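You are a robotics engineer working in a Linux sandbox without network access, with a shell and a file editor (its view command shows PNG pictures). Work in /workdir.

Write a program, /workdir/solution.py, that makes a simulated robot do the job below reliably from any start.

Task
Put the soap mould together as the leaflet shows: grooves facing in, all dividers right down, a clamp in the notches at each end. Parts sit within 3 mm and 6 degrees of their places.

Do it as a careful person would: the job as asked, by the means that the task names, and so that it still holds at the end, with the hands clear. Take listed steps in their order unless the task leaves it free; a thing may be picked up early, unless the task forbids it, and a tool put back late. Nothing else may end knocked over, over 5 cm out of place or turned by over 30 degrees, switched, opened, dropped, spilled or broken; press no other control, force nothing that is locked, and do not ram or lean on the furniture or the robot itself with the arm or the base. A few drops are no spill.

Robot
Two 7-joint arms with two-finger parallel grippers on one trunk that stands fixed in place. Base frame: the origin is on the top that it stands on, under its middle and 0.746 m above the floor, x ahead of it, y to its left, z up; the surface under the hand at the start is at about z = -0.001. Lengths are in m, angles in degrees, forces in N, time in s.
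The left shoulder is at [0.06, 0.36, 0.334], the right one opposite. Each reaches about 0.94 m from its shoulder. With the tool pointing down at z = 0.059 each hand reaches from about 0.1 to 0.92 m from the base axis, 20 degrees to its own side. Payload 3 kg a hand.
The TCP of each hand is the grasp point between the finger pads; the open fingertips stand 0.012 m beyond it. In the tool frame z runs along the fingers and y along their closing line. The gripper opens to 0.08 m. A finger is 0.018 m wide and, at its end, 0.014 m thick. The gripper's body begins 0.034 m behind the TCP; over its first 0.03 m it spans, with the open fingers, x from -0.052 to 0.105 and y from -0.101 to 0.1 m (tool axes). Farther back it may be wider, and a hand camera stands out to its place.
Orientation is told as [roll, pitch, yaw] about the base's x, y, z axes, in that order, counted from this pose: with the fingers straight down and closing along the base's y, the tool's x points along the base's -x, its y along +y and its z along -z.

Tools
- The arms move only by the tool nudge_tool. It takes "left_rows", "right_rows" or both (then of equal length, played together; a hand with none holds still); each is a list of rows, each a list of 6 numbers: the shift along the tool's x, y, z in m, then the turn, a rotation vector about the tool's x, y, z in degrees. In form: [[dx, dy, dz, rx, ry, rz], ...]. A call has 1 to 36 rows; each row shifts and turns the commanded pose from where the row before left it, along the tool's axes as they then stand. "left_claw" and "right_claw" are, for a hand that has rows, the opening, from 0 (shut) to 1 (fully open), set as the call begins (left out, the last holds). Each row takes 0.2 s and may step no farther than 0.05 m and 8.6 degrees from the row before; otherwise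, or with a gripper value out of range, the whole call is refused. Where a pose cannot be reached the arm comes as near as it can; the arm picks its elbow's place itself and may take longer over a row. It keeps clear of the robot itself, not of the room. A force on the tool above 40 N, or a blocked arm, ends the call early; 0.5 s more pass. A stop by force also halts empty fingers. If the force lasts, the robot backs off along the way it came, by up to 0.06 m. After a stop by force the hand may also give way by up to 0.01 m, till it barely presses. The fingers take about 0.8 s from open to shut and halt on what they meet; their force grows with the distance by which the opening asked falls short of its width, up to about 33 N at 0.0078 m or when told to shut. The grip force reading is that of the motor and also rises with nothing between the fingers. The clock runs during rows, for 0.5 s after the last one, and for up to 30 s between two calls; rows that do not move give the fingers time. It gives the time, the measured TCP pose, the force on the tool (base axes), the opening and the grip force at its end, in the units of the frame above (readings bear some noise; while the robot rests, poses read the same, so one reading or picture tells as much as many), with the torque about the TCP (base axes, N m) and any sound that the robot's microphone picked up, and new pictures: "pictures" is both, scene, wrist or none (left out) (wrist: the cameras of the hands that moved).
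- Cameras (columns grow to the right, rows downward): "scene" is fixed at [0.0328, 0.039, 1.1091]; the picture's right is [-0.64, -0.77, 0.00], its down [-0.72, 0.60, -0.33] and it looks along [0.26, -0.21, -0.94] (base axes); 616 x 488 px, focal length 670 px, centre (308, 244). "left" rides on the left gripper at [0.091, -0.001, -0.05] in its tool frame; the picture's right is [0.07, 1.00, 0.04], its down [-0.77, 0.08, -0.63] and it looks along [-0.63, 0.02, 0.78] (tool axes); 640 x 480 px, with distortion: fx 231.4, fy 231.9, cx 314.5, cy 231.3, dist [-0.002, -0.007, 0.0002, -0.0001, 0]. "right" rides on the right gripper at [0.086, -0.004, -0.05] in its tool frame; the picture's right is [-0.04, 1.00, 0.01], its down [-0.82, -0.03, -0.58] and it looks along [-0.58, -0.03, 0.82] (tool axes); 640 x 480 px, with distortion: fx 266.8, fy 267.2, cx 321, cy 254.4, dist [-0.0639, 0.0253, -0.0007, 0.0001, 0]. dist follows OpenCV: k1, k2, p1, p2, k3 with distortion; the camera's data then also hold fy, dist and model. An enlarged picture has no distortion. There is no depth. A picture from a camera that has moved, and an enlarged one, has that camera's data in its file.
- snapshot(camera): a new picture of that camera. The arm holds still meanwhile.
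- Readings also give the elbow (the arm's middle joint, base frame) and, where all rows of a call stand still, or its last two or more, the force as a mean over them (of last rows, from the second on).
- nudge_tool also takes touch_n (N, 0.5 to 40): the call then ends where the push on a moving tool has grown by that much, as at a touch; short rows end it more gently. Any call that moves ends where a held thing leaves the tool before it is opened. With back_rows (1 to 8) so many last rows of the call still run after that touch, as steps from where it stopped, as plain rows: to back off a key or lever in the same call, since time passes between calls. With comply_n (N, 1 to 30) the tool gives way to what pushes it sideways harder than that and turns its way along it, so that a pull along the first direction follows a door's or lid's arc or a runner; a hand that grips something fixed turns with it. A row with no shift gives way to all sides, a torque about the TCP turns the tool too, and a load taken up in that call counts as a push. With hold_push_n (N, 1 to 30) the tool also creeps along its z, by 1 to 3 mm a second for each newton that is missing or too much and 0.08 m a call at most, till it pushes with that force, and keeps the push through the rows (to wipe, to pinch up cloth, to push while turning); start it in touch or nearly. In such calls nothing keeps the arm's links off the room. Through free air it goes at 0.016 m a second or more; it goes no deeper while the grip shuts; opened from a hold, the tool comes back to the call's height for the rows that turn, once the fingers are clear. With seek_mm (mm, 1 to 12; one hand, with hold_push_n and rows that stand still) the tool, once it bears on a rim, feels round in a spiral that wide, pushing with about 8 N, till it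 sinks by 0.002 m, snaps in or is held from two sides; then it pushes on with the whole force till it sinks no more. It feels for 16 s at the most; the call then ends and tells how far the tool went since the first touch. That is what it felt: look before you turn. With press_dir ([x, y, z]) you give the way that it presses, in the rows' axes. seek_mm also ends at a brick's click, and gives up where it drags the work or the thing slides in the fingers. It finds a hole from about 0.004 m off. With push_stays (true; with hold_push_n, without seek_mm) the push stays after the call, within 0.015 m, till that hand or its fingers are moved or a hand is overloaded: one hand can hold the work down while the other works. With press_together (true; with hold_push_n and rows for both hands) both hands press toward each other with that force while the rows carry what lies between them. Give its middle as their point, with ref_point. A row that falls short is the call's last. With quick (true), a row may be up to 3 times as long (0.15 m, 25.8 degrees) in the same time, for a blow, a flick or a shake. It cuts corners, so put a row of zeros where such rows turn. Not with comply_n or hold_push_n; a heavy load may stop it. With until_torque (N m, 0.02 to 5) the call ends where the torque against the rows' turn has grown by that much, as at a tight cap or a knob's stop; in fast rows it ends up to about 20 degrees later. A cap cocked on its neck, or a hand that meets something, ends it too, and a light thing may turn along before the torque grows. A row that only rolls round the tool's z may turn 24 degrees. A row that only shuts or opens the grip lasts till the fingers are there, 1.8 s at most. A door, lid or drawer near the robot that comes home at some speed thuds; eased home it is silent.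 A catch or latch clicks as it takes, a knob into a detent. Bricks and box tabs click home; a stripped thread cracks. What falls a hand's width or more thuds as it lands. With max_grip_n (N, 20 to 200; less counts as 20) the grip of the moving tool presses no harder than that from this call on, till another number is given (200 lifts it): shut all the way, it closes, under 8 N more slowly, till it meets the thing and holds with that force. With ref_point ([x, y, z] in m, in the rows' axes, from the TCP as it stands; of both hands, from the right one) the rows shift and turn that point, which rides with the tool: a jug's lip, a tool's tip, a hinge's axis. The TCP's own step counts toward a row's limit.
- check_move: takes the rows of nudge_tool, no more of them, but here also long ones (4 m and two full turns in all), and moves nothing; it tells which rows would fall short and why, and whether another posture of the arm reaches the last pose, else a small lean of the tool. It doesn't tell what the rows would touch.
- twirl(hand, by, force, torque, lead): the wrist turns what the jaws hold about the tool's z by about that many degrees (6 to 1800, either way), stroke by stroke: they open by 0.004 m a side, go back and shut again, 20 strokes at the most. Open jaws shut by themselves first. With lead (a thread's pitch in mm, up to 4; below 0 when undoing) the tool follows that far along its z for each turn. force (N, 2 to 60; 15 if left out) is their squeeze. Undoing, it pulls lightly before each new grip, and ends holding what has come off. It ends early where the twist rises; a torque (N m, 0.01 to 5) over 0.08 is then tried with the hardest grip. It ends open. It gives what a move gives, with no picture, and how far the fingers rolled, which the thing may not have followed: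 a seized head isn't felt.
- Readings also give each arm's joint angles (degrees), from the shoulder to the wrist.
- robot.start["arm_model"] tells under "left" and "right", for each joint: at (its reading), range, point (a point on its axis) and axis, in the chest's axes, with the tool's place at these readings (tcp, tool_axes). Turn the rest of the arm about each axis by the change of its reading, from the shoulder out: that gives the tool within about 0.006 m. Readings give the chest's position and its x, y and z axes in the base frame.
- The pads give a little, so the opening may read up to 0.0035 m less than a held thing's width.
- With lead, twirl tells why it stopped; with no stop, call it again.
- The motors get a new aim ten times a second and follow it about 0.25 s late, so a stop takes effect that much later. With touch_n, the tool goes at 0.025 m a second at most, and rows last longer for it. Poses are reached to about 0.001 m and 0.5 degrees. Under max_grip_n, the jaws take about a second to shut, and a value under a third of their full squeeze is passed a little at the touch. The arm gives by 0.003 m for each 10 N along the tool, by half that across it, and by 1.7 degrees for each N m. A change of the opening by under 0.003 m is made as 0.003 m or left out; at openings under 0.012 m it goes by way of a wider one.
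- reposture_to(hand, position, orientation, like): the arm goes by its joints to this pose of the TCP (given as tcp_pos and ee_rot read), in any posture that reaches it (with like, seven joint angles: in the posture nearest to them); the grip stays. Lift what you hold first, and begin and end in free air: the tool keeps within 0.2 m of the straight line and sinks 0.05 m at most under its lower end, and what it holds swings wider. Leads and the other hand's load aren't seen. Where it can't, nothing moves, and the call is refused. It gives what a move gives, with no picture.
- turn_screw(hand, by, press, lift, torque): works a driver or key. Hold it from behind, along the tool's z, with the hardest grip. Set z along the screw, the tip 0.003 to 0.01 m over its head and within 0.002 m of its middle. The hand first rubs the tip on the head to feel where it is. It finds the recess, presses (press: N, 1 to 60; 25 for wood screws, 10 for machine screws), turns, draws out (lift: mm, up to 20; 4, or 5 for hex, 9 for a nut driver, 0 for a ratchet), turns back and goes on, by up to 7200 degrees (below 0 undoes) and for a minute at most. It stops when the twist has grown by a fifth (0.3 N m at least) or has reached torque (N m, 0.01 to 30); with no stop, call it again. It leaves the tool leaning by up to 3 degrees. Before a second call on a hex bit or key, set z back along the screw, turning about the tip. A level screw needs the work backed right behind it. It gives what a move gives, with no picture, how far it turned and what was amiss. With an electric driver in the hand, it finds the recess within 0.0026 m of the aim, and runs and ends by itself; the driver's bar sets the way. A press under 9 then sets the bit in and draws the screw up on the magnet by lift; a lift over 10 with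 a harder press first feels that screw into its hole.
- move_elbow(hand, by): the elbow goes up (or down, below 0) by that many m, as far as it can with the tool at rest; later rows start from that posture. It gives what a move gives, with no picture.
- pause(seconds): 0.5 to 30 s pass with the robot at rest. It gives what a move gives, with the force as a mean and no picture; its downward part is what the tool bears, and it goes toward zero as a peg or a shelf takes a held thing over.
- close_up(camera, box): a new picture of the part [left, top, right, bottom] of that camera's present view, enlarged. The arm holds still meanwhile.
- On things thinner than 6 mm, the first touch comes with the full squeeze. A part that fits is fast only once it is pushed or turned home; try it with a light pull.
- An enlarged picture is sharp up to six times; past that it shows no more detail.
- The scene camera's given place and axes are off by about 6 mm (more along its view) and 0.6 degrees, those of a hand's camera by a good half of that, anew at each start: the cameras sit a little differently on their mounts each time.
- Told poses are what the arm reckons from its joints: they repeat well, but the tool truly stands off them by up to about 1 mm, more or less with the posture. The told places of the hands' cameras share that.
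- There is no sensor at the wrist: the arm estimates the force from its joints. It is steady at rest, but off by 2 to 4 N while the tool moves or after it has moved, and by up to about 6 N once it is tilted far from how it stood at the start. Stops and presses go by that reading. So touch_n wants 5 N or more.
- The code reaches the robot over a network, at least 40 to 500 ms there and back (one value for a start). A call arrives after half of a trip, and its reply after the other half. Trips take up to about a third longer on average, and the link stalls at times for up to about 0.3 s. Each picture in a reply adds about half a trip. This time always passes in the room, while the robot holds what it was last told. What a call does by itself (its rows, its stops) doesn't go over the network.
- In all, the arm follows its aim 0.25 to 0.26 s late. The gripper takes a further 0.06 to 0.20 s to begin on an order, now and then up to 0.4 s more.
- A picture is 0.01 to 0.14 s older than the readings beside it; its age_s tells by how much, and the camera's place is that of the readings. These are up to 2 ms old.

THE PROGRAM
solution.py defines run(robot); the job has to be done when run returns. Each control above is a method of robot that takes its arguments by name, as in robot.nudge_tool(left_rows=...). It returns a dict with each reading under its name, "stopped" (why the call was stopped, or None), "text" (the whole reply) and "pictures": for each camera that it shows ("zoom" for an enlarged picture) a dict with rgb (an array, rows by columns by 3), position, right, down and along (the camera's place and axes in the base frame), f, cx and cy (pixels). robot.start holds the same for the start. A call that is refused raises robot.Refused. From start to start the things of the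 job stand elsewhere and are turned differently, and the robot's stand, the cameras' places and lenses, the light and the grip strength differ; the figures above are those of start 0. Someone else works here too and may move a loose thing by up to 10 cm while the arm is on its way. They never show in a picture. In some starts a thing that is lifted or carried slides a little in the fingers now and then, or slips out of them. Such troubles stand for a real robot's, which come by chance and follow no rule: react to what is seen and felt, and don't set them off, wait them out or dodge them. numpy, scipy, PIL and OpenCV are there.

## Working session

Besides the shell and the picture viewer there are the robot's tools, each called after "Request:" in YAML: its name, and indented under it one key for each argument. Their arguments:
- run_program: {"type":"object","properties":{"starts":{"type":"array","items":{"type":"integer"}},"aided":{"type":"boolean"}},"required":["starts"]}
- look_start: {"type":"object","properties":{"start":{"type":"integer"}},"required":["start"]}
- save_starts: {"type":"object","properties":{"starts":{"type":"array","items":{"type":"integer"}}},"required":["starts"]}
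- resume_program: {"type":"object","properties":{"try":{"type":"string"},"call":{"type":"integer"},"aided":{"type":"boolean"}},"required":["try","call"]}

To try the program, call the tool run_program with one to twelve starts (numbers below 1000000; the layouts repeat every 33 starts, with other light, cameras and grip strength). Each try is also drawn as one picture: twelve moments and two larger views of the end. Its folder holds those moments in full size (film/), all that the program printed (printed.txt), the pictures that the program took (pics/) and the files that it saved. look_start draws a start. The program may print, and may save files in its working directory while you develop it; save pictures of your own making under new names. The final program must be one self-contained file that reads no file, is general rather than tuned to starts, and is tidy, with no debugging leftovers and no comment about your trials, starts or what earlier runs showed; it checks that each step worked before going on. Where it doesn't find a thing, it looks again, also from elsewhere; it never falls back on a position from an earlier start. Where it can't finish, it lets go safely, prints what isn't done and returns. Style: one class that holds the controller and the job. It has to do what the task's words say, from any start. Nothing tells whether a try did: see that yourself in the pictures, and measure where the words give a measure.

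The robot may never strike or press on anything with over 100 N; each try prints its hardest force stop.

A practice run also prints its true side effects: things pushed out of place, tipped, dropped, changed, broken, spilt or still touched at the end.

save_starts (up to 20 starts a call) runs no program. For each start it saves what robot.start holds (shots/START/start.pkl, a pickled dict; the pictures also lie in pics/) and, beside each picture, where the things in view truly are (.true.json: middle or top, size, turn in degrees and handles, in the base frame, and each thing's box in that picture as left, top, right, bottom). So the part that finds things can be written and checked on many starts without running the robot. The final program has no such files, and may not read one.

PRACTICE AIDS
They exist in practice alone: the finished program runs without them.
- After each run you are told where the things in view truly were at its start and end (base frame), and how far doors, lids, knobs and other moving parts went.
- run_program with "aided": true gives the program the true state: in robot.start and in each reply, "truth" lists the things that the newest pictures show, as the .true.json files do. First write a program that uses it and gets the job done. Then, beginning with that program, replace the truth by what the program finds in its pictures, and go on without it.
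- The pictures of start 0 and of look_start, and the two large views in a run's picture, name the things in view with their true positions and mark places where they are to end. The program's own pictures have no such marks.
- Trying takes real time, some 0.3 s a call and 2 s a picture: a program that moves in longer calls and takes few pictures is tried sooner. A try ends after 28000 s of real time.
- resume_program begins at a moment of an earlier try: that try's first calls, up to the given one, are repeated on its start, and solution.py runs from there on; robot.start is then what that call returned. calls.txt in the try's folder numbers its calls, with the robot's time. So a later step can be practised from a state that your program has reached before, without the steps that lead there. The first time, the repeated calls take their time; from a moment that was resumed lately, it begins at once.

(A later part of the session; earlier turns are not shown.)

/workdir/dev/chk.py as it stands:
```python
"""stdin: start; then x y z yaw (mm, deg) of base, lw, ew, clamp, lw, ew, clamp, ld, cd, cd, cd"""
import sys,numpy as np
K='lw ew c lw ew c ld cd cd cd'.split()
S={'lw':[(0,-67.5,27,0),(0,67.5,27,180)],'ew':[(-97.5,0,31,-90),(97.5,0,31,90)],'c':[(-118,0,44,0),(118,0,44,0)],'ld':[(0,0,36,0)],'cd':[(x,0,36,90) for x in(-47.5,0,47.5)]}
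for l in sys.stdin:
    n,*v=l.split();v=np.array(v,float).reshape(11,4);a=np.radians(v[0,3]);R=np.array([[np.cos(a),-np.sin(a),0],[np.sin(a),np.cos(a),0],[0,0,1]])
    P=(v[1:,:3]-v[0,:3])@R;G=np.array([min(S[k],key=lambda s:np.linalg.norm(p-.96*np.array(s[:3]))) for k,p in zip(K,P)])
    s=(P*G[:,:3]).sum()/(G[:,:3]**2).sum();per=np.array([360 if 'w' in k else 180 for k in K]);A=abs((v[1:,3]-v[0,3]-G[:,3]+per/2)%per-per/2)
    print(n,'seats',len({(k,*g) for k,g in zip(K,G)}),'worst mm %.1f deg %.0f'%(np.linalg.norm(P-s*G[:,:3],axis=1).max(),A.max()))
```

```bash
cd /workdir && sed -n 1,420p solution.py
```

```text
"""Assembles the soap mould with two arms.

Every thing is a box with box-shaped cuts.  The hand cameras find the things from 3-D line
segments and track them by fitting their edges.  One hand carries a part while the other
watches from the side, so that the part is lined up with its grooves before it goes down.

A part's x runs along its length, y through its thickness (grooves on +y) and z up.
"""
import itertools
from types import SimpleNamespace as Record

import cv2
import numpy as np
from numpy.linalg import inv, norm
from scipy.ndimage import gaussian_filter1d
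from scipy.spatial.transform import Rotation

MM = 0.001
HANDS = ("left", "right")
OTHER = {"left": "right", "right": "left"}
SIDE = {"left": 1, "right": -1}

# The arms.
JOINT_RANGE = np.array([[-164, 164], [-99, 99], [-164, 164], [6, 174], [-164, 164], [-33, 179], [-209, 119]], float)
JOINT_SIGN = {"left": np.array([-1, 1, -1, 1, -1, 1, -1.0]), "right": np.ones(7)}
SHOULDER = {hand: np.array([0.06, 0.36 * SIDE[hand], 0.334]) for hand in HANDS}
UPPER_ARM = np.array([0.0825, 0, 0.316])
FOREARM = np.array([-0.0825, 0, 0.384])
WRIST = np.array([-0.088, 0, 0.207])
PARKED = np.array([-1, -36, -34, 146, -21, 66, -21.0])
CAMERA_POLE = [((-0.02, 0, 0.05), (0.093, 0.03, 0.057)), ((0, 0, 0.03), (0.055, 0.055, 0.04)),
               ((-0.08, 0, 0.6), (0.102, 0.025, 0.6))]
# The arms keep to the table, which ends this far behind the leaflet.
TABLE_END = 0.19
TOOL_DOWN = np.diag([-1.0, 1, -1, 1])
FULL_OPENING = 0.08
FINGERTIP = 0.012

# The things, in mm before their common scale is measured: size, then (middle, size) of each cut.
USUAL_SCALE = 0.96
THROUGH = 999
BEVEL = 0.5
SLOT_Y, SLOT_DEPTH = 67.5, 8
CROSS_X, END_X, CLAMP_X = 47.5, 97.5, 118
GROOVE_DEPTH, NOTCH_DEPTH, CLAMP_LEG = 4, 6, 16
RIM, SLIT = 42, 26
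DESIGN = {
    "base": ((290, 176, 20), [((0, y, 10), (272, 13, 2 * SLOT_DEPTH)) for y in (-SLOT_Y, SLOT_Y)]),
    "long wall": ((270, 12, 50),
                  [((x, 6, 0), (4.2, 2 * GROOVE_DEPTH, THROUGH)) for x in (-CROSS_X, 0, CROSS_X)]
                  + [((x, 6, 0), (11.4, 2 * GROOVE_DEPTH, THROUGH)) for x in (-END_X, END_X)]
                  + [((x, 0, 25), (17.2, THROUGH, 2 * NOTCH_DEPTH)) for x in (-CLAMP_X, CLAMP_X)]),
    "end wall": ((130, 10, 42), [((0, 5, 0), (4.2, 2 * GROOVE_DEPTH, THROUGH))]),
    "long divider": ((192, 3, 52), [((x, 0, 26), (4.2, THROUGH, 53)) for x in (-CROSS_X, 0, CROSS_X)]),
    "cross divider": ((130, 3, 52), [((0, 0, -26), (4.2, THROUGH, 53))]),
    "clamp": ((158, 16, 28), [((0, 0, -14), (148, THROUGH, 2 * CLAMP_LEG))]),
    "leaflet": ((420, 4, 297), []),
}
COUNT = {"long wall": 2, "end wall": 2, "long divider": 1, "cross divider": 3, "clamp": 2}
ORDER = list(COUNT)
# The board that the job stands on, and the pairs of pegs on it: their height (m) and place (in half lengths of a part).
BOARD_THICKNESS, PEG_HEIGHT, PEG_X = 0.011, 0.011, 0.6
RACKED = ("long wall", "end wall", "long divider", "cross divider")
# Where along its length a part may be gripped.
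GRIP_X = {"long wall": (0, 25, 50, 72), "end wall": (0, 20, 38), "long divider": (0, 24, 48, 68),
          "cross divider": (20, 30, 42), "clamp": (0, 22, 42, 56)}
# As a part goes in: how far its first end leads, and how far that end keeps from its wall at first.
ENTRY = {"long wall": (6, 0.5), "end wall": (6, 1.5), "long divider": (6, 1.5),
         "cross divider": (3, 0), "clamp": (12, -1.5)}
# A part that stands this high (m) in its seat is not yet right down.
HIGH = 0.0016
# What it adds to the cost of a plan to pass a part to the other hand, or to move another part aside first.
PASS_COST, ASIDE_COST = 8, 12
MOST_STEPS, MOST_MISHAPS, MOST_MISSES, MOST_PRESSES = 120, 30, 3, 3
# The range of (red - blue) / (red + blue) of each thing.
TINT = {"base": (0.05, 1), "long wall": (0.18, 1), "end wall": (0.18, 1), "long divider": (-1, -0.08),
        "cross divider": (-0.15, 0.3), "clamp": (-0.2, 0.3), "leaflet": (-1, 1)}


def turn(axis, angle):
    """Rotation matrices about a coordinate axis, by angles in radians."""
    angle = np.asarray(angle, float)
    matrix = np.zeros(angle.shape + (3, 3))
    i, j = (axis + 1) % 3, (axis + 2) % 3
    matrix[..., axis, axis] = 1
    matrix[..., i, i] = matrix[..., j, j] = np.cos(angle)
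    matrix[..., j, i] = np.sin(angle)
    matrix[..., i, j] = -np.sin(angle)
    return matrix


def frame(position, axes=np.eye(3)):
    position = np.asarray(position, float)
    matrix = np.zeros(position.shape[:-1] + (4, 4))
    matrix[..., :3, :3], matrix[..., :3, 3], matrix[..., 3, 3] = axes, position, 1
    return matrix


def pose(x=0.0, y=0.0, z=0.0, roll=0.0, pitch=0.0, yaw=0.0):
    return frame((x, y, z), Rotation.from_euler("xyz", (roll, pitch, yaw), degrees=True).as_matrix())


def twist(vector):
    return frame(vector[:3], Rotation.from_rotvec(vector[3:]).as_matrix())


def untwist(matrix):
    return np.r_[matrix[:3, 3], Rotation.from_matrix(matrix[:3, :3]).as_rotvec()]


def gap(a, b):
    """Distance and angle (degrees) between two poses."""
    step = untwist(inv(a) @ b)
    return norm(step[:3]), np.degrees(norm(step[3:]))


def heading(place):
    return np.degrees(np.arctan2(place[1, 0], place[0, 0]))


def skew(angle):
    """How far an angle is from the nearest quarter turn."""
    return (angle + 45) % 90 - 45


def carry(matrix, points):
    """Points moved by one pose, or by each of several."""
    shift = matrix[:3, 3] if matrix.ndim == 2 else matrix[..., None, :3, 3]
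    return np.asarray(points, float) @ np.swapaxes(matrix[..., :3, :3], -1, -2) + shift


def unit(vectors):
    return vectors / (norm(vectors, axis=-1, keepdims=True) + 1e-12)


def grid(*values):
    return np.array(list(itertools.product(*values)), float)


def slack(shift, angle):
    """Standard deviations of a pose, from mm and degrees."""
    return np.r_[np.broadcast_to(shift, 3) * MM, np.radians(np.broadcast_to(angle, 3))]


def box_distance(points, place, half):
    over = np.moveaxis(abs(carry(inv(place), points)) - half, -1, 0).copy()
    return norm(np.maximum(over, 0), axis=0) + np.minimum(over.max(0), 0)


def arm_shape(hand, joints):
    """Tool poses, and centres and radii of balls that cover the arm from its foot to its wrist."""
    angles = np.radians(np.atleast_2d(joints)) * JOINT_SIGN[hand]
    axes = [turn(2, 0 * angles[:, 0])]
    for i in range(7):
        axes.append(axes[-1] @ turn(2 - i % 2, angles[:, i]))
    shoulder = SHOULDER[hand]
    elbow = shoulder + axes[3] @ UPPER_ARM
    wrist = elbow + axes[4] @ FOREARM
    balls = [(shoulder, 0, -30, 0, -310, 105), (shoulder, 0, 0, 0, -190, 70), (shoulder, 1, 0, -20, -100, 75),
             (shoulder, 1, 0, -65, 0, 68), (shoulder, 1, 0, 65, 0, 68), (shoulder, 2, 0, 20, 100, 72),
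             (shoulder, 3, 0, 0, 200, 65), (elbow, 3, 0, 50, 0, 68), (elbow, 3, 0, -50, 0, 68),
             (elbow, 4, -75, 0, 85, 65), (wrist, 5, 0, 0, -210, 62), (wrist, 5, 0, -55, -120, 50),
             (wrist, 5, 0, -75, 0, 62), (wrist, 5, 0, 0, 0, 58), (wrist, 6, -88, 0, -35, 55),
             (wrist, 6, -88, 0, 25, 52)]
    centres = np.stack([origin + axes[i] @ (x, y * SIDE[hand], z) * MM for origin, i, x, y, z, _ in balls], 1)
    return frame(wrist + axes[6] @ WRIST, axes[7]), centres, np.array([ball[-1] for ball in balls]) * MM


def hand_shape(opening, fine=False):
    """Balls (x, y, z, radius) that cover the gripper and its camera, in the tool frame."""
    inner = opening / MM / 2
    balls = [grid([0], np.linspace(-78, 78, 7), [-61, -85], [29]), grid([0], [-94, 94], [-46], [12]),
             [(0, 0, -130, 48), (-42, -42, -128, 32), (-42, 42, -128, 32), (96, 0, -58, 24), (55, 0, -80, 14)]]
    if fine:
        for z in np.arange(11, -36, -4.0):
            outer = inner + 13 + min(12, 0.3 * (11 - z))
            across = np.linspace(inner + 1, outer, 4)
            balls.append(grid([-8, -4, 0, 4, 8], np.r_[across, -across], [z], [1]))
    else:
        balls += [grid([0], [-inner - 8, inner + 8], [1], [14]), grid([0], [-inner - 13, inner + 13], [-20], [16])]
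    return np.vstack(balls) * MM


def solve_arm(hand, tool):
    """All joint angles that put the tool at a pose, the last joint taken in steps."""
    q7 = np.radians(np.arange(*JOINT_RANGE[6], 2.0)) * JOINT_SIGN[hand][6]
    axes6 = tool[:3, :3] @ turn(2, -q7)
    reach = tool[:3, 3] - axes6 @ WRIST - SHOULDER[hand]
    a, b = norm(UPPER_ARM), norm(FOREARM)
    found = []
    with np.errstate(invalid="ignore"):
        q4 = (np.arccos(((reach ** 2).sum(1) - a * a - b * b) / (2 * a * b))
              + np.arctan2(UPPER_ARM[0], UPPER_ARM[2]) - np.arctan2(FOREARM[0], FOREARM[2]))
        reach4 = turn(1, -q4) @ UPPER_ARM + FOREARM
        reach6 = np.einsum("nji,nj->ni", axes6, reach)
        bend = np.arccos(reach4[:, 2] / np.hypot(reach6[:, 0], reach6[:, 2]))
        for branch in (1, -1):
            q6 = branch * bend - np.arctan2(reach6[:, 0], reach6[:, 2])
            reach5 = np.einsum("nij,nj->ni", turn(1, q6), reach6)
            q5 = np.pi * (reach4[:, 0] < 0) - np.arctan2(reach5[:, 1], reach5[:, 0])
            axes3 = axes6 @ turn(1, -q6) @ turn(2, -q5) @ turn(1, -q4)
            for way in (1, -1):
                q = np.c_[np.arctan2(way * axes3[:, 1, 2], way * axes3[:, 0, 2]), way * np.arccos(axes3[:, 2, 2]),
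                          np.arctan2(way * axes3[:, 2, 1], -way * axes3[:, 2, 0]), q4, q5, q6]
                found.append(np.degrees(np.c_[(q + np.pi) % (2 * np.pi) - np.pi, q7]) * JOINT_SIGN[hand])
        joints = np.vstack(found)
        twists = abs(joints[:, ::2].T)
        return joints[(joint_room(joints) > 1.5) & (twists[0] + twists[1] < 185)
                      & (twists[1] < 120) & (twists[2] < 145)]


def adjust_arm(hand, joints, tool):
    """The joint angles near given ones that put the tool at a pose, as a list of one or none."""
    for _ in range(16):
        tools = arm_shape(hand, joints + np.eye(8, 7, -1) * 0.01)[0]
        miss = untwist(inv(tools[0]) @ tool)
        if norm(miss) < 1e-4:
            return joints[None]
        change = inv(tools[0]) @ tools[1:] / 0.01
        slopes = np.c_[change[:, :3, 3], change[:, (2, 0, 1), (1, 2, 0)]].T
        free = np.ones(7)
        for _ in range(2):
            step = np.linalg.pinv(slopes * free, 1e-3) @ miss
            wish = joints + step / max(1, abs(step).max() / 15)
            allowed = wish.clip(JOINT_RANGE[:, 0] + 1, JOINT_RANGE[:, 1] - 1)
            free = wish == allowed
        joints = allowed
    return np.zeros((0, 7))


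def joint_room(joints):
    return np.minimum(joints - JOINT_RANGE[:, 0], JOINT_RANGE[:, 1] - joints).min(-1)


def solid(size, cuts, piece=10):
    """A box less its cuts: the boxes, and its edges in short pieces with the normals of their two faces."""
    half = np.array(size) / 2
    cuts = np.array(cuts, float).reshape(-1, 2, 3)
    low, high = cuts[:, 0] - cuts[:, 1] / 2, cuts[:, 0] + cuts[:, 1] / 2
    planes = [np.unique(np.clip(np.r_[low[:, a], high[:, a], -half[a], half[a]], -half[a], half[a])) for a in range(3)]
    cells = np.stack(np.meshgrid(*[(p[1:] + p[:-1]) / 2 for p in planes], indexing="ij"), -1)[..., None, :]
    filled = np.pad(~((cells > low) & (cells < high)).all(-1).any(-1), 1)
    pieces, eye = [], np.eye(3)
    for a, b, c in ((0, 1, 2), (1, 2, 0), (2, 0, 1)):
        along = filled.transpose(a, b, c)[1:-1]
        for j, k in itertools.product(range(len(planes[b])), range(len(planes[c]))):
            last = 0
            for around, stretch in itertools.groupby(tuple(x.ravel()) for x in along[:, j:j + 2, k:k + 2]):
                first, last = last, last + len(list(stretch))
                around = np.reshape(around, (2, 2)).astype(int)
                if around.sum() % 2:
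                    start, end = planes[a][first] + 0.7, planes[a][last] - 0.7
                    marks = np.linspace(start, end, int(np.ceil((end - start) / piece)) + 1)
                    pieces += [np.r_[eye[a] * (u + v) / 2 + eye[b] * planes[b][j] + eye[c] * planes[c][k],
                                     eye[a] * (v - u) / 2, eye[b] * (around[0].sum() - around[1].sum()),
                                     eye[c] * (around[:, 0].sum() - around[:, 1].sum()), around.sum() == 1]
                               for u, v in zip(marks, marks[1:])]
    pieces = np.array(pieces)
    return Record(half=half * MM, low=np.r_[[-half], low] * MM, high=np.r_[[half], high] * MM,
                  middle=pieces[:, :3] * MM, arm=pieces[:, 3:6] * MM, face1=pieces[:, 6:9], face2=pieces[:, 9:12],
                  convex=pieces[:, 12] > 0)


def crosses(points, eye, place, low, high):
    """Whether the lines from points to an eye pass through the first box, other than within a later one."""
    back = inv(place)
    start = carry(back, points).T.copy()[:, None]
    way = carry(back, eye)[:, None, None] - start + 1e-12
    a, b = (low.T[..., None] - start) / way, (high.T[..., None] - start) / way
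    enter, leave = np.minimum(a, b).max(0, initial=0), np.maximum(a, b).min(0, initial=1)
    return (enter[0] < leave[0]) & ~((enter[1:] <= enter[0] + 1e-9) & (leave[1:] >= leave[0] - 1e-9)).any(0)


def link(local, parent=None, **more):
    """A pose to be estimated, which may ride on another."""
    return Record(key=object(), local=local, parent=parent, **more)


def where(node):
    return node.local if node.parent is None else where(node.parent) @ node.local


def lineage(node):
    return [] if node is None else [node] + lineage(node.parent)


def hang(node, parent, place=None):
    """Lets a node ride on another parent, at its present or a given place."""
    place = where(node) if place is None else place
    node.local, node.parent = place if parent is None else inv(where(parent)) @ place, parent


def place_all(nodes, poses):
    for node, local in zip(nodes, poses):
        node.local = local


class MouldAssembler:
    """The controller of both arms and the job.  A step that fails raises RuntimeError."""

    def __init__(self, robot):
        self.robot = robot
        self.reading = robot.start
        self.random = np.random.default_rng(0)
        self.lens = {hand: robot.start["pictures"][hand] for hand in HANDS}
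        self.told_mount = {hand: inv(self.told(hand)) @ self.camera_of(self.lens[hand]) for hand in HANDS}
        self.mount = {hand: link(self.told_mount[hand], slack=slack(3.5, 0.5)) for hand in HANDS}
        self.tool = {hand: link(self.told(hand), told=self.told(hand), slack=slack(0.5, 0.12)) for hand in HANDS}
        self.held = dict.fromkeys(HANDS)
        self.things = []
        self.base = None
        self.seats = []
        self.leads = []
        self.lost_course = np.zeros(3)
        self.least_evidence = 38
        self.snags = []
        self.rack_heading = 0
        self.at_work = []
        self.steps = 0
        self.table = 0.005
        self.bench = pose(0.55)
        self.set_scale(USUAL_SCALE)

    def set_scale(self, scale):
        self.scale = scale
        self.shapes = {kind: solid(size, cuts, 25) if kind == "leaflet"
                       else solid(np.array(size) * scale, np.array(cuts) * scale, 10 * scale)
                       for kind, (size, cuts) in DESIGN.items()}

    # ---------------------------------------------------------------- moving

    def told(self, hand):
        return pose(*self.reading[hand + "_tcp_pos"], *self.reading[hand + "_ee_rot"]) @ TOOL_DOWN

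    def joints(self, hand):
        return np.array(self.reading[hand + "_joint angles"], float)

    def opening(self, hand):
        return self.reading[hand + "_gripper_width"]

    def force(self, hand):
        return np.array(self.reading[hand + "_ft_force"], float)

    def note_tool(self, hand, told):
        """Starts a new estimate of the tool's pose; over a short way the arm's error stays what it was."""
        last = self.tool[hand]
        distance, angle = gap(last.told, told)
        error = inv(last.told) @ last.local if distance < 0.04 and angle < 8 else np.eye(4)
        self.tool[hand] = link(told @ error, told=told, slack=last.slack)
        if self.held[hand]:
            self.held[hand].parent = self.tool[hand]

    def glide(self, hand, *targets, step=0.025, rest=0, opening=None, **options):
        """Moves the tool along straight lines through poses; tells whether it got there unstopped."""
        rows, here = [], self.told(hand)
        for target in targets:
            distance, angle = gap(here, target)
            count = int(max(1, np.ceil(distance / step), np.ceil(angle / min(7, 500 * step))))
            whole = untwist(inv(here) @ target)
            for i in range(count):
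                row = untwist(inv(twist(whole * i / count)) @ twist(whole * (i + 1) / count))
                rows.append(np.r_[row[:3], np.degrees(row[3:])].tolist())
            here = target
        rows += [[0.0] * 6] * rest
        if opening is not None:
            options[hand + "_claw"] = float(np.clip(opening / FULL_OPENING, 0, 1))
        for first in range(0, len(rows), 36):
            self.reading = self.robot.nudge_tool(**{hand + "_rows": rows[first:first + 36]}, **options)
            if self.reading["stopped"]:
                break
        self.note_tool(hand, self.told(hand))
        self.check_load(hand)
        distance, angle = gap(self.told(hand), here)
        return not self.reading["stopped"] and distance < 0.005 and angle < 3

    def balls(self, hand, joints):
        """Centres and radii of the balls of an arm, its hand and its load."""
        tools, centres, radii = arm_shape(hand, joints)
        extra, load = hand_shape(self.opening(hand)), self.held[hand]
        if load:
            half = self.shapes[load.kind].half - 0.006
            points = grid(np.linspace(-half[0], half[0], int(half[0] / 0.01) + 2), [0], [-half[2], 0, half[2]])
            extra = np.r_[extra, np.c_[carry(load.local, points), np.full(len(points), 0.012)]]
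        return np.concatenate([centres, carry(tools, extra[:, :3])], 1), np.r_[radii, extra[:, 3]]

    def room_around(self, points, without=()):
        """Distance of points from the table, its far end, the camera pole and all known things."""
        room = np.minimum(points[..., 2] - self.table, TABLE_END - carry(inv(self.bench), points)[..., 0])
        for middle, half in CAMERA_POLE:
            room = np.minimum(room, box_distance(points, frame(middle), half))
        for thing in self.things:
            if thing not in without and thing not in self.held.values():
                half, place = self.shapes[thing.kind].half, where(thing)
                room = np.minimum(room, box_distance(points, place, half))
        return room

    def clearance(self, hand, joints, other=None):
        """For each posture, how far the arm stays from the room, and from itself and the other arm.

        The other arm is taken where it is, or in each of the given postures.
        """
        centres, radii = self.balls(hand, joints)
        room = (self.room_around(centres[:, 5:]) - radii[5:]).min(1)
        own = np.minimum(*[(norm(centres[:, far:, None] - centres[:, None, :near], axis=-1)
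                            - radii[far:, None] - radii[:near]).min((1, 2)) for far, near in ((10, 6), (16, 7))])
        theirs, sizes = self.balls(OTHER[hand], self.joints(OTHER[hand]) if other is None else other)
        for each in theirs:
            apart = norm(centres[:, 5:, None] - each, axis=-1) - radii[5:, None] - sizes
            own = np.minimum(own, apart.min((1, 2)))
        return np.c_[room, own]

    def postures(self, hand, tool, near=None, other=PARKED, room=(0.01, 0.02)):
        """Some postures with enough clearance for a tool pose, the easiest first; or the nearest to a given one."""
        if near is None:
            joints = solve_arm(hand, tool)
            cost = (abs(joints[:, 2]) + 0.3 * abs(joints[:, 4]) + 0.1 * abs(joints[:, 0])
                    - 6 * np.minimum(joint_room(joints), 14))
            joints = joints[np.argsort(cost)[[i * (i + 1) for i in range(10) if i * (i + 1) < len(cost)]]]
        else:
            joints = adjust_arm(hand, near, tool)
```

```bash
cd /workdir && cat > /tmp/d67.txt <<'EOF'
2010 303 48 11 -83 240 41 37 -83 315 -44 41 7 317 -63 53 97 367 56 37 97 292 140 41 -173 289 160 53 -83 304 48 45 97 298 93 45 -173 304 48 45 7 310 4 45 7
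2011 289 75 12 -162 268 138 38 -162 379 105 43 108 398 111 56 -162 309 13 39 18 199 46 41 -72 180 39 54 -162 289 75 47 18 332 90 48 -72 245 61 47 -72 289 76 47 -72
2012 331 -58 13 -91 396 -59 39 89 333 36 43 179 329 -172 56 -91 266 -56 39 -91 330 -153 43 -1 333 57 56 -91 332 -58 48 -91 330 -104 48 -1 332 -12 48 -1 331 -58 48 -1
2013 300 -83 19 0 300 -17 45 180 204 -83 48 -90 415 -83 63 -180 300 -148 45 0 395 -83 50 90 185 -83 61 -180 300 -82 54 180 254 -83 54 -90 345 -83 54 90 300 -83 54 90
2014 315 138 19 -98 377 128 44 81 301 48 47 -8 331 245 59 -99 253 147 44 -99 328 227 47 172 298 29 59 -99 315 137 52 -98 315 137 52 -8 308 94 52 -8 321 181 52 -8
2015 329 -147 17 -75 392 -130 43 105 352 -238 47 15 357 -258 60 -75 265 -164 43 -75 304 -56 47 -165 300 -36 60 -75 328 -147 52 105 340 -191 52 15 328 -147 52 15 316 -103 52 15
EOF
python3 dev/chk.py < /tmp/d67.txt
```

```text
2010 seats 10 worst mm 1.7 deg 0
2011 seats 10 worst mm 1.5 deg 0
2012 seats 10 worst mm 1.0 deg 0
2013 seats 10 worst mm 1.6 deg 0
2014 seats 10 worst mm 2.2 deg 1
2015 seats 10 worst mm 1.7 deg 0
```

Request:
run_program:
  starts: [2016,2017,2018,2019,2020,2021]

```text
start 2016: the program ran to its end; ended at 879 s after 671 calls; force stops 0; side effects: none; picture: runs/068_start2016/film.png
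truly, at the start (base frame, m): soap mould base middle [0.34, 0.16, 0.014], turned -98.0 degrees; long wall middle [0.413, 0.44, 0.028], turned 79.0 degrees; end wall middle [0.29, -0.025, 0.024], turned -11.0 degrees; mould clamp middle [0.271, -0.215, 0.017], turned 74.0 degrees; long wall middle [0.365, 0.449, 0.028], turned -101.0 degrees; end wall middle [0.282, -0.063, 0.024], turned 169.0 degrees; mould clamp middle [0.21, -0.242, 0.012], turned -116.0 degrees; long divider middle [0.465, 0.42, 0.029], turned -101.0 degrees; cross divider middle [0.275, -0.099, 0.029], turned -11.0 degrees; cross divider middle [0.268, -0.133, 0.029], turned -11.0 degrees; cross divider middle [0.261, -0.167, 0.029], turned -11.0 degrees; mould leaflet middle [0.581, 0.1, 0.126], turned -101.0 degrees; mould parts board middle [0.354, 0.145, 0.004], turned -101.0 degrees; lantern button middle [0.743, -0.445, 0.159], slid to -0.0 (shut 0.0, open 0.005); carboy pump middle [0.966, -0.028, 0.255], slid to -0.0 (shut 0.0, open 0.03)
truly, at the end (base frame, m): soap mould base middle [0.34, 0.16, 0.014], turned -98.0 degrees; long wall middle [0.405, 0.151, 0.04], turned 82.0 degrees; end wall middle [0.354, 0.254, 0.044], turned 171.0 degrees; mould clamp middle [0.324, 0.047, 0.056], turned 81.0 degrees; long wall middle [0.276, 0.17, 0.04], turned -98.0 degrees; end wall middle [0.326, 0.067, 0.044], turned -9.0 degrees; mould clamp middle [0.357, 0.274, 0.056], turned -98.0 degrees; long divider middle [0.34, 0.161, 0.049], turned -98.0 degrees; cross divider middle [0.347, 0.206, 0.049], turned 171.0 degrees; cross divider middle [0.34, 0.16, 0.049], turned -9.0 degrees; cross divider middle [0.333, 0.115, 0.049], turned 171.0 degrees; emergency lamp crank middle [0.722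, -0.704, 0.181], turned to 0.0 degrees (shut 0.0, open 360.0)
truly, parts that move: lantern button slides from 0 (shut) to 5 (open) mm: -0 at the start, -0 to -0 on the way, -0 at the end; carboy pump slides from 0 (shut) to 30 (open) mm: -0 at the start, -0 to -0 on the way, -0 at the end; emergency lamp crank turns from 0 (shut) to 360 (open) degrees: 0 at the start, 0 to 0 on the way, 0 at the end
The mould is put together.

start 2017: the program ran to its end; ended at 647 s after 548 calls; force stops 0; side effects: none; picture: runs/068_start2017/film.png
truly, at the start (base frame, m): soap mould base middle [0.283, -0.06, 0.011], turned -176.0 degrees; long wall middle [0.328, 0.264, 0.027], turned 89.0 degrees; end wall middle [0.286, -0.226, 0.023], turned -1.0 degrees; mould clamp middle [0.263, -0.423, 0.016], turned 71.0 degrees; long wall middle [0.278, 0.265, 0.027], turned -91.0 degrees; end wall middle [0.285, -0.266, 0.023], turned 179.0 degrees; mould clamp middle [0.269, -0.484, 0.016], turned -91.0 degrees; long divider middle [0.384, 0.253, 0.028], turned -91.0 degrees; cross divider middle [0.284, -0.303, 0.028], turned -1.0 degrees; cross divider middle [0.283, -0.339, 0.028], turned -1.0 degrees; cross divider middle [0.282, -0.374, 0.028], turned -1.0 degrees; mould leaflet middle [0.552, -0.049, 0.124], turned -91.0 degrees; mould parts board middle [0.32, -0.043, 0.002], turned -91.0 degrees; carboy pump middle [0.938, -0.108, 0.253], slid to -0.0 (shut 0.0, open 0.03)
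truly, at the end (base frame, m): soap mould base middle [0.283, -0.06, 0.011], turned -176.0 degrees; long wall middle [0.279, 0.007, 0.038], turned -176.0 degrees; end wall middle [0.187, -0.066, 0.041], turned -86.0 degrees; mould clamp middle [0.166, -0.067, 0.053], turned -176.0 degrees; long wall middle [0.288, -0.126, 0.038], turned 4.0 degrees; end wall middle [0.38, -0.053, 0.042], turned 94.0 degrees; mould clamp middle [0.4, -0.052, 0.056], turned 4.0 degrees; long divider middle [0.283, -0.059, 0.046], turned 4.0 degrees; cross divider middle [0.237, -0.062, 0.046], turned 94.0 degrees; cross divider middle [0.283, -0.059, 0.046], turned -86.0 degrees; cross divider middle [0.33, -0.056, 0.047], turned 94.0 degrees
truly, parts that move: carboy pump slides from 0 (shut) to 30 (open) mm: -0 at the start, -0 to -0 on the way, -0 at the end
The mould is put together.

start 2018: the program ran to its end; ended at 858 s after 550 calls; force stops 0; side effects: none; picture: runs/068_start2018/film.png
truly, at the start (base frame, m): soap mould base middle [0.305, -0.091, 0.013], turned -6.0 degrees; long wall middle [0.284, 0.179, 0.029], turned 103.0 degrees; end wall middle [0.36, -0.292, 0.025], turned 13.0 degrees; mould clamp middle [0.346, -0.505, 0.013], turned 97.0 degrees; long wall middle [0.237, 0.168, 0.029], turned -77.0 degrees; end wall middle [0.368, -0.33, 0.025], turned -167.0 degrees; mould clamp middle [0.406, -0.609, 0.007], turned -102.0 degrees; long divider middle [0.339, 0.182, 0.03], turned -77.0 degrees; cross divider middle [0.376, -0.365, 0.03], turned 13.0 degrees; cross divider middle [0.384, -0.399, 0.03], turned 13.0 degrees; cross divider middle [0.391, -0.432, 0.03], turned 13.0 degrees; mould leaflet middle [0.575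, -0.061, 0.127], turned -77.0 degrees; carboy pump middle [0.957, -0.01, 0.256], slid to -0.0 (shut 0.0, open 0.03); mould parts board middle [0.349, -0.112, 0.005], turned -77.0 degrees
truly, at the end (base frame, m): soap mould base middle [0.305, -0.091, 0.013], turned -6.0 degrees; long wall middle [0.311, -0.026, 0.039], turned 174.0 degrees; end wall middle [0.397, -0.101, 0.044], turned 84.0 degrees; mould clamp middle [0.191, -0.079, 0.054], turned 174.0 degrees; long wall middle [0.298, -0.155, 0.039], turned -6.0 degrees; end wall middle [0.211, -0.081, 0.042], turned -96.0 degrees; mould clamp middle [0.417, -0.103, 0.057], turned -6.0 degrees; long divider middle [0.304, -0.091, 0.048], turned 174.0 degrees; cross divider middle [0.304, -0.091, 0.048], turned 84.0 degrees; cross divider middle [0.259, -0.086, 0.047], turned 84.0 degrees; cross divider middle [0.349, -0.096, 0.048], turned -96.0 degrees
truly, parts that move: carboy pump slides from 0 (shut) to 30 (open) mm: -0 at the start, -0 to -0 on the way, -0 at the end
The mould is put together.

start 2019: the program ran to its end; ended at 1006 s after 709 calls; force stops 0; side effects: none; picture: runs/068_start2019/film.png
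truly, at the start (base frame, m): soap mould base middle [0.263, 0.112, 0.017], turned 171.0 degrees; long wall middle [0.279, 0.385, 0.033], turned 93.0 degrees; end wall middle [0.273, -0.106, 0.029], turned 3.0 degrees; mould clamp middle [0.273, -0.294, 0.022], turned -76.0 degrees; long wall middle [0.23, 0.382, 0.033], turned -87.0 degrees; end wall middle [0.275, -0.146, 0.029], turned -177.0 degrees; mould clamp middle [0.246, -0.367, 0.016], turned 138.0 degrees; long divider middle [0.336, 0.377, 0.034], turned -87.0 degrees; cross divider middle [0.277, -0.183, 0.034], turned 3.0 degrees; cross divider middle [0.279, -0.218, 0.034], turned 3.0 degrees; cross divider middle [0.301, -0.247, 0.033], turned 1.0 degrees; mould leaflet middle [0.526, 0.089, 0.13], turned -87.0 degrees; carboy pump middle [0.921, 0.074, 0.259], slid to -0.0 (shut 0.0, open 0.03)
truly, at the end (base frame, m): soap mould base middle [0.263, 0.112, 0.017], turned 171.0 degrees; long wall middle [0.273, 0.178, 0.044], turned 171.0 degrees; end wall middle [0.358, 0.098, 0.048], turned 81.0 degrees; mould clamp middle [0.377, 0.094, 0.061], turned 170.0 degrees; long wall middle [0.251, 0.046, 0.043], turned -9.0 degrees; end wall middle [0.167, 0.128, 0.046], turned -99.0 degrees; mould clamp middle [0.147, 0.131, 0.059], turned -9.0 degrees; long divider middle [0.262, 0.113, 0.052], turned -9.0 degrees; cross divider middle [0.309, 0.105, 0.053], turned 81.0 degrees; cross divider middle [0.262, 0.113, 0.052], turned -99.0 degrees; cross divider middle [0.216, 0.12, 0.052], turned -99.0 degrees
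truly, parts that move: carboy pump slides from 0 (shut) to 30 (open) mm: -0 at the start, -0 to -0 on the way, -0 at the end; lantern button slides from 0 (shut) to 5 (open) mm: -0 at the start, -0 to -0 on the way, -0 at the end
Mishap: the cross divider is not where it was
Mishap: the fingers missed the cross divider
The mould is put together.

start 2020: the program ran to its end; ended at 917 s after 616 calls; force stops 0; side effects: none; picture: runs/068_start2020/film.png
truly, at the start (base frame, m): soap mould base middle [0.321, -0.023, 0.011], turned -84.0 degrees; long wall middle [0.27, 0.272, 0.025], turned 101.0 degrees; end wall middle [0.328, -0.193, 0.021], turned -170.0 degrees; mould clamp middle [0.367, -0.376, 0.014], turned 93.0 degrees; long wall middle [0.224, 0.263, 0.025], turned -79.0 degrees; end wall middle [0.335, -0.23, 0.021], turned -169.0 degrees; mould clamp middle [0.41, -0.516, 0.004], turned 142.0 degrees; long divider middle [0.324, 0.272, 0.026], turned -79.0 degrees; cross divider middle [0.348, -0.256, 0.026], turned 8.0 degrees; cross divider middle [0.348, -0.297, 0.026], turned 11.0 degrees; cross divider middle [0.354, -0.331, 0.026], turned 11.0 degrees; mould leaflet middle [0.563, -0.011, 0.123], turned -78.0 degrees; carboy pump middle [0.952, 0.035, 0.253], slid to -0.0 (shut 0.0, open 0.03); mould parts board middle [0.324, -0.016, 0.002], turned -79.0 degrees
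truly, at the end (base frame, m): soap mould base middle [0.321, -0.023, 0.011], turned -84.0 degrees; long wall middle [0.258, -0.03, 0.036], turned -84.0 degrees; end wall middle [0.312, 0.068, 0.04], turned -174.0 degrees; mould clamp middle [0.331, -0.135, 0.052], turned 96.0 degrees; long wall middle [0.384, -0.017, 0.036], turned 96.0 degrees; end wall middle [0.33, -0.115, 0.04], turned 6.0 degrees; mould clamp middle [0.31, 0.087, 0.052], turned 96.0 degrees; long divider middle [0.321, -0.024, 0.045], turned -84.0 degrees; cross divider middle [0.321, -0.024, 0.045], turned -174.0 degrees; cross divider middle [0.326, -0.068, 0.045], turned 6.0 degrees; cross divider middle [0.317, 0.021, 0.045], turned 6.0 degrees
truly, parts that move: carboy pump slides from 0 (shut) to 30 (open) mm: -0 at the start, -0 to -0 on the way, -0 at the end
Mishap: the cross divider is not where it was
The mould is put together.

start 2021: the program ran to its end; ended at 1154 s after 696 calls; force stops 0; side effects: none; picture: runs/068_start2021/film.png
truly, at the start (base frame, m): soap mould base middle [0.292, -0.068, 0.013], turned -93.0 degrees; long wall middle [0.327, 0.238, 0.027], turned 87.0 degrees; end wall middle [0.274, -0.25, 0.024], turned -3.0 degrees; mould clamp middle [0.194, -0.453, 0.011], turned -83.0 degrees; long wall middle [0.277, 0.24, 0.027], turned -93.0 degrees; end wall middle [0.272, -0.29, 0.024], turned 177.0 degrees; mould clamp middle [0.235, -0.536, 0.006], turned -82.0 degrees; long divider middle [0.382, 0.225, 0.028], turned -93.0 degrees; cross divider middle [0.27, -0.327, 0.028], turned -3.0 degrees; cross divider middle [0.269, -0.362, 0.028], turned -3.0 degrees; cross divider middle [0.267, -0.398, 0.028], turned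 -3.0 degrees; mould leaflet middle [0.544, -0.08, 0.124], turned -93.0 degrees; mould parts board middle [0.312, -0.069, 0.003], turned -93.0 degrees
truly, at the end (base frame, m): soap mould base middle [0.292, -0.068, 0.013], turned -93.0 degrees; long wall middle [0.359, -0.071, 0.039], turned 87.0 degrees; end wall middle [0.288, -0.164, 0.043], turned -3.0 degrees; mould clamp middle [0.298, 0.049, 0.056], turned -93.0 degrees; long wall middle [0.226, -0.064, 0.039], turned -93.0 degrees; end wall middle [0.297, 0.029, 0.043], turned 177.0 degrees; mould clamp middle [0.287, -0.184, 0.056], turned -93.0 degrees; long divider middle [0.293, -0.067, 0.048], turned -93.0 degrees; cross divider middle [0.292, -0.068, 0.048], turned -3.0 degrees; cross divider middle [0.294, -0.021, 0.048], turned -3.0 degrees; cross divider middle [0.29, -0.113, 0.048], turned -3.0 degrees
truly, parts that move: lantern button slides from 0 (shut) to 5 (open) mm: -0 at the start, -0 to -0 on the way, -0 at the end
Mishap: the right hand doesn't get to the clamp
Mishap: the right hand doesn't get to the clamp
Mishap: the right hand doesn't get to the clamp
Mishap: no hand could take the clamp as it lay
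The mould is put together.
```

```bash
cd /workdir && cat > /tmp/d68.txt <<'EOF'
2016 340 160 14 -98 405 151 40 82 354 254 44 171 324 47 56 81 276 170 40 -98 326 67 44 -9 357 274 56 -98 340 161 49 -98 347 206 49 171 340 160 49 -9 333 115 49 171
2017 283 -60 11 -176 279 7 38 -176 187 -66 41 -86 166 -67 53 -176 288 -126 38 4 380 -53 42 94 400 -52 56 4 283 -59 46 4 237 -62 46 94 283 -59 46 -86 330 -56 47 94
2018 305 -91 13 -6 311 -26 39 174 397 -101 44 84 191 -79 54 174 298 -155 39 -6 211 -81 42 -96 417 -103 57 -6 304 -91 48 174 304 -91 48 84 259 -86 47 84 349 -96 48 -96
2019 263 112 17 171 273 178 44 171 358 98 48 81 377 94 61 170 251 46 43 -9 167 128 46 -99 147 131 59 -9 262 113 52 -9 309 105 53 81 262 113 52 -99 216 120 52 -99
2020 321 -23 11 -84 258 -30 36 -84 312 68 40 -174 331 -135 52 96 384 -17 36 96 330 -115 40 6 310 87 52 96 321 -24 45 -84 321 -24 45 -174 326 -68 45 6 317 21 45 6
2021 292 -68 13 -93 359 -71 39 87 288 -164 43 -3 298 49 56 -93 226 -64 39 -93 297 29 43 177 287 -184 56 -93 293 -67 48 -93 292 -68 48 -3 294 -21 48 -3 290 -113 48 -3
EOF
python3 dev/chk.py < /tmp/d68.txt
```

```text
2016 seats 10 worst mm 1.5 deg 1
2017 seats 10 worst mm 2.0 deg 0
2018 seats 10 worst mm 1.9 deg 0
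2019 seats 10 worst mm 2.1 deg 1
2020 seats 10 worst mm 2.2 deg 0
2021 seats 10 worst mm 1.8 deg 0
```

Request:
run_program:
  starts: [2022,2023,2024,2025,2026]

```text
start 2022: the program ran to its end; ended at 916 s after 650 calls; force stops 0; side effects: none; picture: runs/069_start2022/film.png
truly, at the start (base frame, m): soap mould base middle [0.278, -0.093, 0.013], turned -37.0 degrees; long wall middle [0.361, 0.189, 0.028], turned 80.0 degrees; end wall middle [0.251, -0.29, 0.024], turned -10.0 degrees; mould clamp middle [0.231, -0.481, 0.017], turned -109.0 degrees; long wall middle [0.313, 0.197, 0.028], turned -100.0 degrees; end wall middle [0.244, -0.329, 0.024], turned 170.0 degrees; mould clamp middle [0.165, -0.554, 0.012], turned -35.0 degrees; long divider middle [0.415, 0.17, 0.029], turned -100.0 degrees; cross divider middle [0.238, -0.365, 0.029], turned -10.0 degrees; cross divider middle [0.232, -0.4, 0.029], turned -10.0 degrees; cross divider middle [0.227, -0.435, 0.029], turned -10.0 degrees; mould leaflet middle [0.539, -0.152, 0.125], turned -100.0 degrees; mould parts board middle [0.311, -0.114, 0.004], turned -100.0 degrees; carboy pump middle [0.906, -0.264, 0.254], slid to -0.0 (shut 0.0, open 0.03)
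truly, at the end (base frame, m): soap mould base middle [0.278, -0.093, 0.013], turned -37.0 degrees; long wall middle [0.238, -0.147, 0.04], turned -37.0 degrees; end wall middle [0.354, -0.153, 0.044], turned 53.0 degrees; mould clamp middle [0.185, -0.023, 0.057], turned -38.0 degrees; long wall middle [0.319, -0.041, 0.04], turned 143.0 degrees; end wall middle [0.201, -0.036, 0.044], turned -127.0 degrees; mould clamp middle [0.371, -0.165, 0.057], turned 142.0 degrees; long divider middle [0.278, -0.094, 0.049], turned -37.0 degrees; cross divider middle [0.278, -0.094, 0.049], turned 53.0 degrees; cross divider middle [0.24, -0.066, 0.049], turned 53.0 degrees; cross divider middle [0.315, -0.123, 0.049], turned 53.0 degrees; lantern button middle [0.711, -0.721, 0.156], slid to -0.0 (shut 0.0, open 0.005); rechargeable lantern middle [0.763, -0.733, 0.222], turned -102.0 degrees
truly, parts that move: carboy pump slides from 0 (shut) to 30 (open) mm: -0 at the start, -0 to -0 on the way, -0 at the end; emergency lamp crank turns from 0 (shut) to 360 (open) degrees: 0 at the start, 0 to 0 on the way, 0 at the end; lantern button slides from 0 (shut) to 5 (open) mm: -0 at the start, -0 to -0 on the way, -0 at the end
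Mishap: no clamp is to be found
The mould is put together.

start 2023: the program ran to its end; ended at 1033 s after 629 calls; force stops 0; side effects: none; picture: runs/069_start2023/film.png
truly, at the start (base frame, m): soap mould base middle [0.313, 0.119, 0.01], turned -90.0 degrees; long wall middle [0.333, 0.409, 0.024], turned 90.0 degrees; end wall middle [0.303, -0.054, 0.021], turned 0.0 degrees; mould clamp middle [0.317, -0.239, 0.014], turned 81.0 degrees; long wall middle [0.286, 0.409, 0.024], turned -90.0 degrees; end wall middle [0.303, -0.091, 0.021], turned 180.0 degrees; mould clamp middle [0.232, -0.327, 0.004], turned -143.0 degrees; long divider middle [0.386, 0.399, 0.025], turned -90.0 degrees; cross divider middle [0.303, -0.126, 0.025], turned 0.0 degrees; cross divider middle [0.303, -0.16, 0.025], turned 0.0 degrees; cross divider middle [0.302, -0.193, 0.025], turned 0.0 degrees; mould leaflet middle [0.57, 0.106, 0.123], turned -90.0 degrees; mould parts board middle [0.332, 0.119, 0.001], turned -90.0 degrees; carboy pump middle [0.957, 0.04, 0.253], slid to -0.0 (shut 0.0, open 0.03)
truly, at the end (base frame, m): soap mould base middle [0.313, 0.119, 0.01], turned -90.0 degrees; long wall middle [0.376, 0.118, 0.036], turned 90.0 degrees; end wall middle [0.312, 0.027, 0.039], turned 0.0 degrees; mould clamp middle [0.312, 0.009, 0.051], turned 90.0 degrees; long wall middle [0.25, 0.119, 0.036], turned -90.0 degrees; end wall middle [0.313, 0.21, 0.039], turned 179.0 degrees; mould clamp middle [0.314, 0.229, 0.051], turned -90.0 degrees; long divider middle [0.313, 0.119, 0.044], turned -90.0 degrees; cross divider middle [0.312, 0.074, 0.044], turned 180.0 degrees; cross divider middle [0.313, 0.163, 0.044], turned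 0.0 degrees; cross divider middle [0.312, 0.119, 0.044], turned 180.0 degrees
truly, parts that move: carboy pump slides from 0 (shut) to 30 (open) mm: -0 at the start, -0 to -0 on the way, -0 at the end; emergency lamp crank turns from 0 (shut) to 360 (open) degrees: 0 at the start, 0 to 0 on the way, 0 at the end
Mishap: the long wall has slipped out of the fingers
Mishap: the fingers missed the clamp
The mould is put together.

start 2024: the program ran to its end; ended at 816 s after 542 calls; force stops 0; side effects: none; picture: runs/069_start2024/film.png
truly, at the start (base frame, m): soap mould base middle [0.3, 0.127, 0.017], turned -97.0 degrees; long wall middle [0.353, 0.44, 0.032], turned 83.0 degrees; end wall middle [0.262, -0.04, 0.028], turned -7.0 degrees; mould clamp middle [0.223, -0.228, 0.021], turned 93.0 degrees; long wall middle [0.304, 0.446, 0.032], turned -97.0 degrees; end wall middle [0.258, -0.079, 0.028], turned 173.0 degrees; mould clamp middle [0.235, -0.283, 0.021], turned 81.0 degrees; long divider middle [0.407, 0.423, 0.032], turned -97.0 degrees; cross divider middle [0.253, -0.116, 0.032], turned -7.0 degrees; cross divider middle [0.249, -0.151, 0.032], turned -7.0 degrees; cross divider middle [0.244, -0.186, 0.032], turned -7.0 degrees; mould leaflet middle [0.544, 0.108, 0.129], turned -97.0 degrees; lantern button middle [0.767, -0.424, 0.159], slid to -0.0 (shut 0.0, open 0.005); rechargeable lantern middle [0.813, -0.448, 0.223], turned -117.0 degrees; carboy pump middle [0.922, -0.007, 0.258], slid to -0.0 (shut 0.0, open 0.03); mould parts board middle [0.315, 0.137, 0.007], turned -97.0 degrees
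truly, at the end (base frame, m): soap mould base middle [0.3, 0.127, 0.017], turned -97.0 degrees; long wall middle [0.366, 0.119, 0.043], turned 83.0 degrees; end wall middle [0.288, 0.032, 0.047], turned -7.0 degrees; mould clamp middle [0.285, 0.012, 0.06], turned -97.0 degrees; long wall middle [0.234, 0.136, 0.043], turned -97.0 degrees; end wall middle [0.312, 0.223, 0.047], turned 173.0 degrees; mould clamp middle [0.315, 0.243, 0.06], turned 83.0 degrees; long divider middle [0.3, 0.127, 0.052], turned 83.0 degrees; cross divider middle [0.306, 0.174, 0.052], turned -7.0 degrees; cross divider middle [0.3, 0.128, 0.052], turned 173.0 degrees; cross divider middle [0.294, 0.081, 0.052], turned -7.0 degrees; emergency lamp crank middle [0.743, -0.683, 0.183], turned to 0.0 degrees (shut 0.0, open 360.0)
truly, parts that move: lantern button slides from 0 (shut) to 5 (open) mm: -0 at the start, -0 to -0 on the way, -0 at the end; carboy pump slides from 0 (shut) to 30 (open) mm: -0 at the start, -0 to -0 on the way, -0 at the end; emergency lamp crank turns from 0 (shut) to 360 (open) degrees: 0 at the start, 0 to 0 on the way, 0 at the end
The mould is put together.

start 2025: the program ran to its end; ended at 1025 s after 611 calls; force stops 0; side effects: none; picture: runs/069_start2025/film.png
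truly, at the start (base frame, m): soap mould base middle [0.301, 0.094, 0.013], turned -91.0 degrees; long wall middle [0.336, 0.378, 0.027], turned 96.0 degrees; end wall middle [0.287, -0.078, 0.023], turned -1.0 degrees; mould clamp middle [0.308, -0.252, 0.016], turned 97.0 degrees; long wall middle [0.28, 0.382, 0.027], turned -91.0 degrees; end wall middle [0.286, -0.115, 0.023], turned -2.0 degrees; mould clamp middle [0.239, -0.345, 0.006], turned -131.0 degrees; long divider middle [0.376, 0.371, 0.028], turned -91.0 degrees; cross divider middle [0.286, -0.15, 0.028], turned -1.0 degrees; cross divider middle [0.301, -0.177, 0.027], turned -4.0 degrees; cross divider middle [0.284, -0.217, 0.028], turned -1.0 degrees; mould leaflet middle [0.551, 0.088, 0.126], turned -91.0 degrees; lantern button middle [0.819, -0.514, 0.156], slid to -0.0 (shut 0.0, open 0.005); mould parts board middle [0.319, 0.093, 0.004], turned -91.0 degrees; rechargeable lantern middle [0.867, -0.531, 0.218], turned -109.0 degrees
truly, at the end (base frame, m): soap mould base middle [0.301, 0.094, 0.013], turned -91.0 degrees; long wall middle [0.238, 0.096, 0.038], turned -91.0 degrees; end wall middle [0.298, 0.004, 0.042], turned -1.0 degrees; mould clamp middle [0.298, -0.015, 0.054], turned -91.0 degrees; long wall middle [0.364, 0.093, 0.038], turned 89.0 degrees; end wall middle [0.303, 0.185, 0.042], turned 179.0 degrees; mould clamp middle [0.303, 0.204, 0.054], turned -91.0 degrees; long divider middle [0.3, 0.095, 0.046], turned -91.0 degrees; cross divider middle [0.301, 0.094, 0.046], turned 179.0 degrees; cross divider middle [0.302, 0.139, 0.046], turned 179.0 degrees; cross divider middle [0.299, 0.051, 0.046], turned -1.0 degrees
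truly, parts that move: lantern button slides from 0 (shut) to 5 (open) mm: -0 at the start, -0 to -0 on the way, -0 at the end; emergency lamp crank turns from 0 (shut) to 360 (open) degrees: 0 at the start, 0 to 0 on the way, 0 at the end; carboy pump slides from 0 (shut) to 30 (open) mm: -0 at the start, -0 to -0 on the way, -0 at the end
Mishap: the cross divider is not where it was
The mould is put together.

start 2026: the program ran to its end; ended at 745 s after 598 calls; force stops 0; side effects: none; picture: runs/069_start2026/film.png
truly, at the start (base frame, m): soap mould base middle [0.266, 0.016, 0.009], turned -5.0 degrees; long wall middle [0.339, 0.232, 0.024], turned 82.0 degrees; end wall middle [0.247, -0.217, 0.02], turned -8.0 degrees; mould clamp middle [0.222, -0.405, 0.014], turned 98.0 degrees; long wall middle [0.294, 0.238, 0.024], turned -98.0 degrees; end wall middle [0.241, -0.253, 0.02], turned 172.0 degrees; mould clamp middle [0.214, -0.509, 0.009], turned 131.0 degrees; long divider middle [0.39, 0.215, 0.025], turned -98.0 degrees; cross divider middle [0.237, -0.288, 0.025], turned -8.0 degrees; cross divider middle [0.232, -0.32, 0.025], turned -8.0 degrees; cross divider middle [0.227, -0.353, 0.025], turned -8.0 degrees; mould leaflet middle [0.528, -0.087, 0.124], turned -99.0 degrees; carboy pump middle [0.911, -0.187, 0.253], slid to -0.0 (shut 0.0, open 0.03); mould parts board middle [0.298, -0.052, 0.002], turned -98.0 degrees
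truly, at the end (base frame, m): soap mould base middle [0.266, 0.017, 0.009], turned -5.0 degrees; long wall middle [0.271, 0.079, 0.034], turned 175.0 degrees; end wall middle [0.356, 0.009, 0.039], turned 85.0 degrees; mould clamp middle [0.374, 0.007, 0.051], turned 175.0 degrees; long wall middle [0.261, -0.045, 0.034], turned -5.0 degrees; end wall middle [0.176, 0.024, 0.037], turned -95.0 degrees; mould clamp middle [0.157, 0.027, 0.049], turned 175.0 degrees; long divider middle [0.266, 0.017, 0.042], turned 175.0 degrees; cross divider middle [0.266, 0.016, 0.042], turned 85.0 degrees; cross divider middle [0.223, 0.02, 0.042], turned -95.0 degrees; cross divider middle [0.309, 0.013, 0.043], turned 85.0 degrees; lantern button middle [0.714, -0.704, 0.156], slid to -0.0 (shut 0.0, open 0.005); rechargeable lantern middle [0.768, -0.713, 0.223], turned -100.0 degrees
truly, parts that move: carboy pump slides from 0 (shut) to 30 (open) mm: -0 at the start, -0 to -0 on the way, -0 at the end; lantern button slides from 0 (shut) to 5 (open) mm: -0 at the start, -0 to -0 on the way, -0 at the end
The mould is put together.
```

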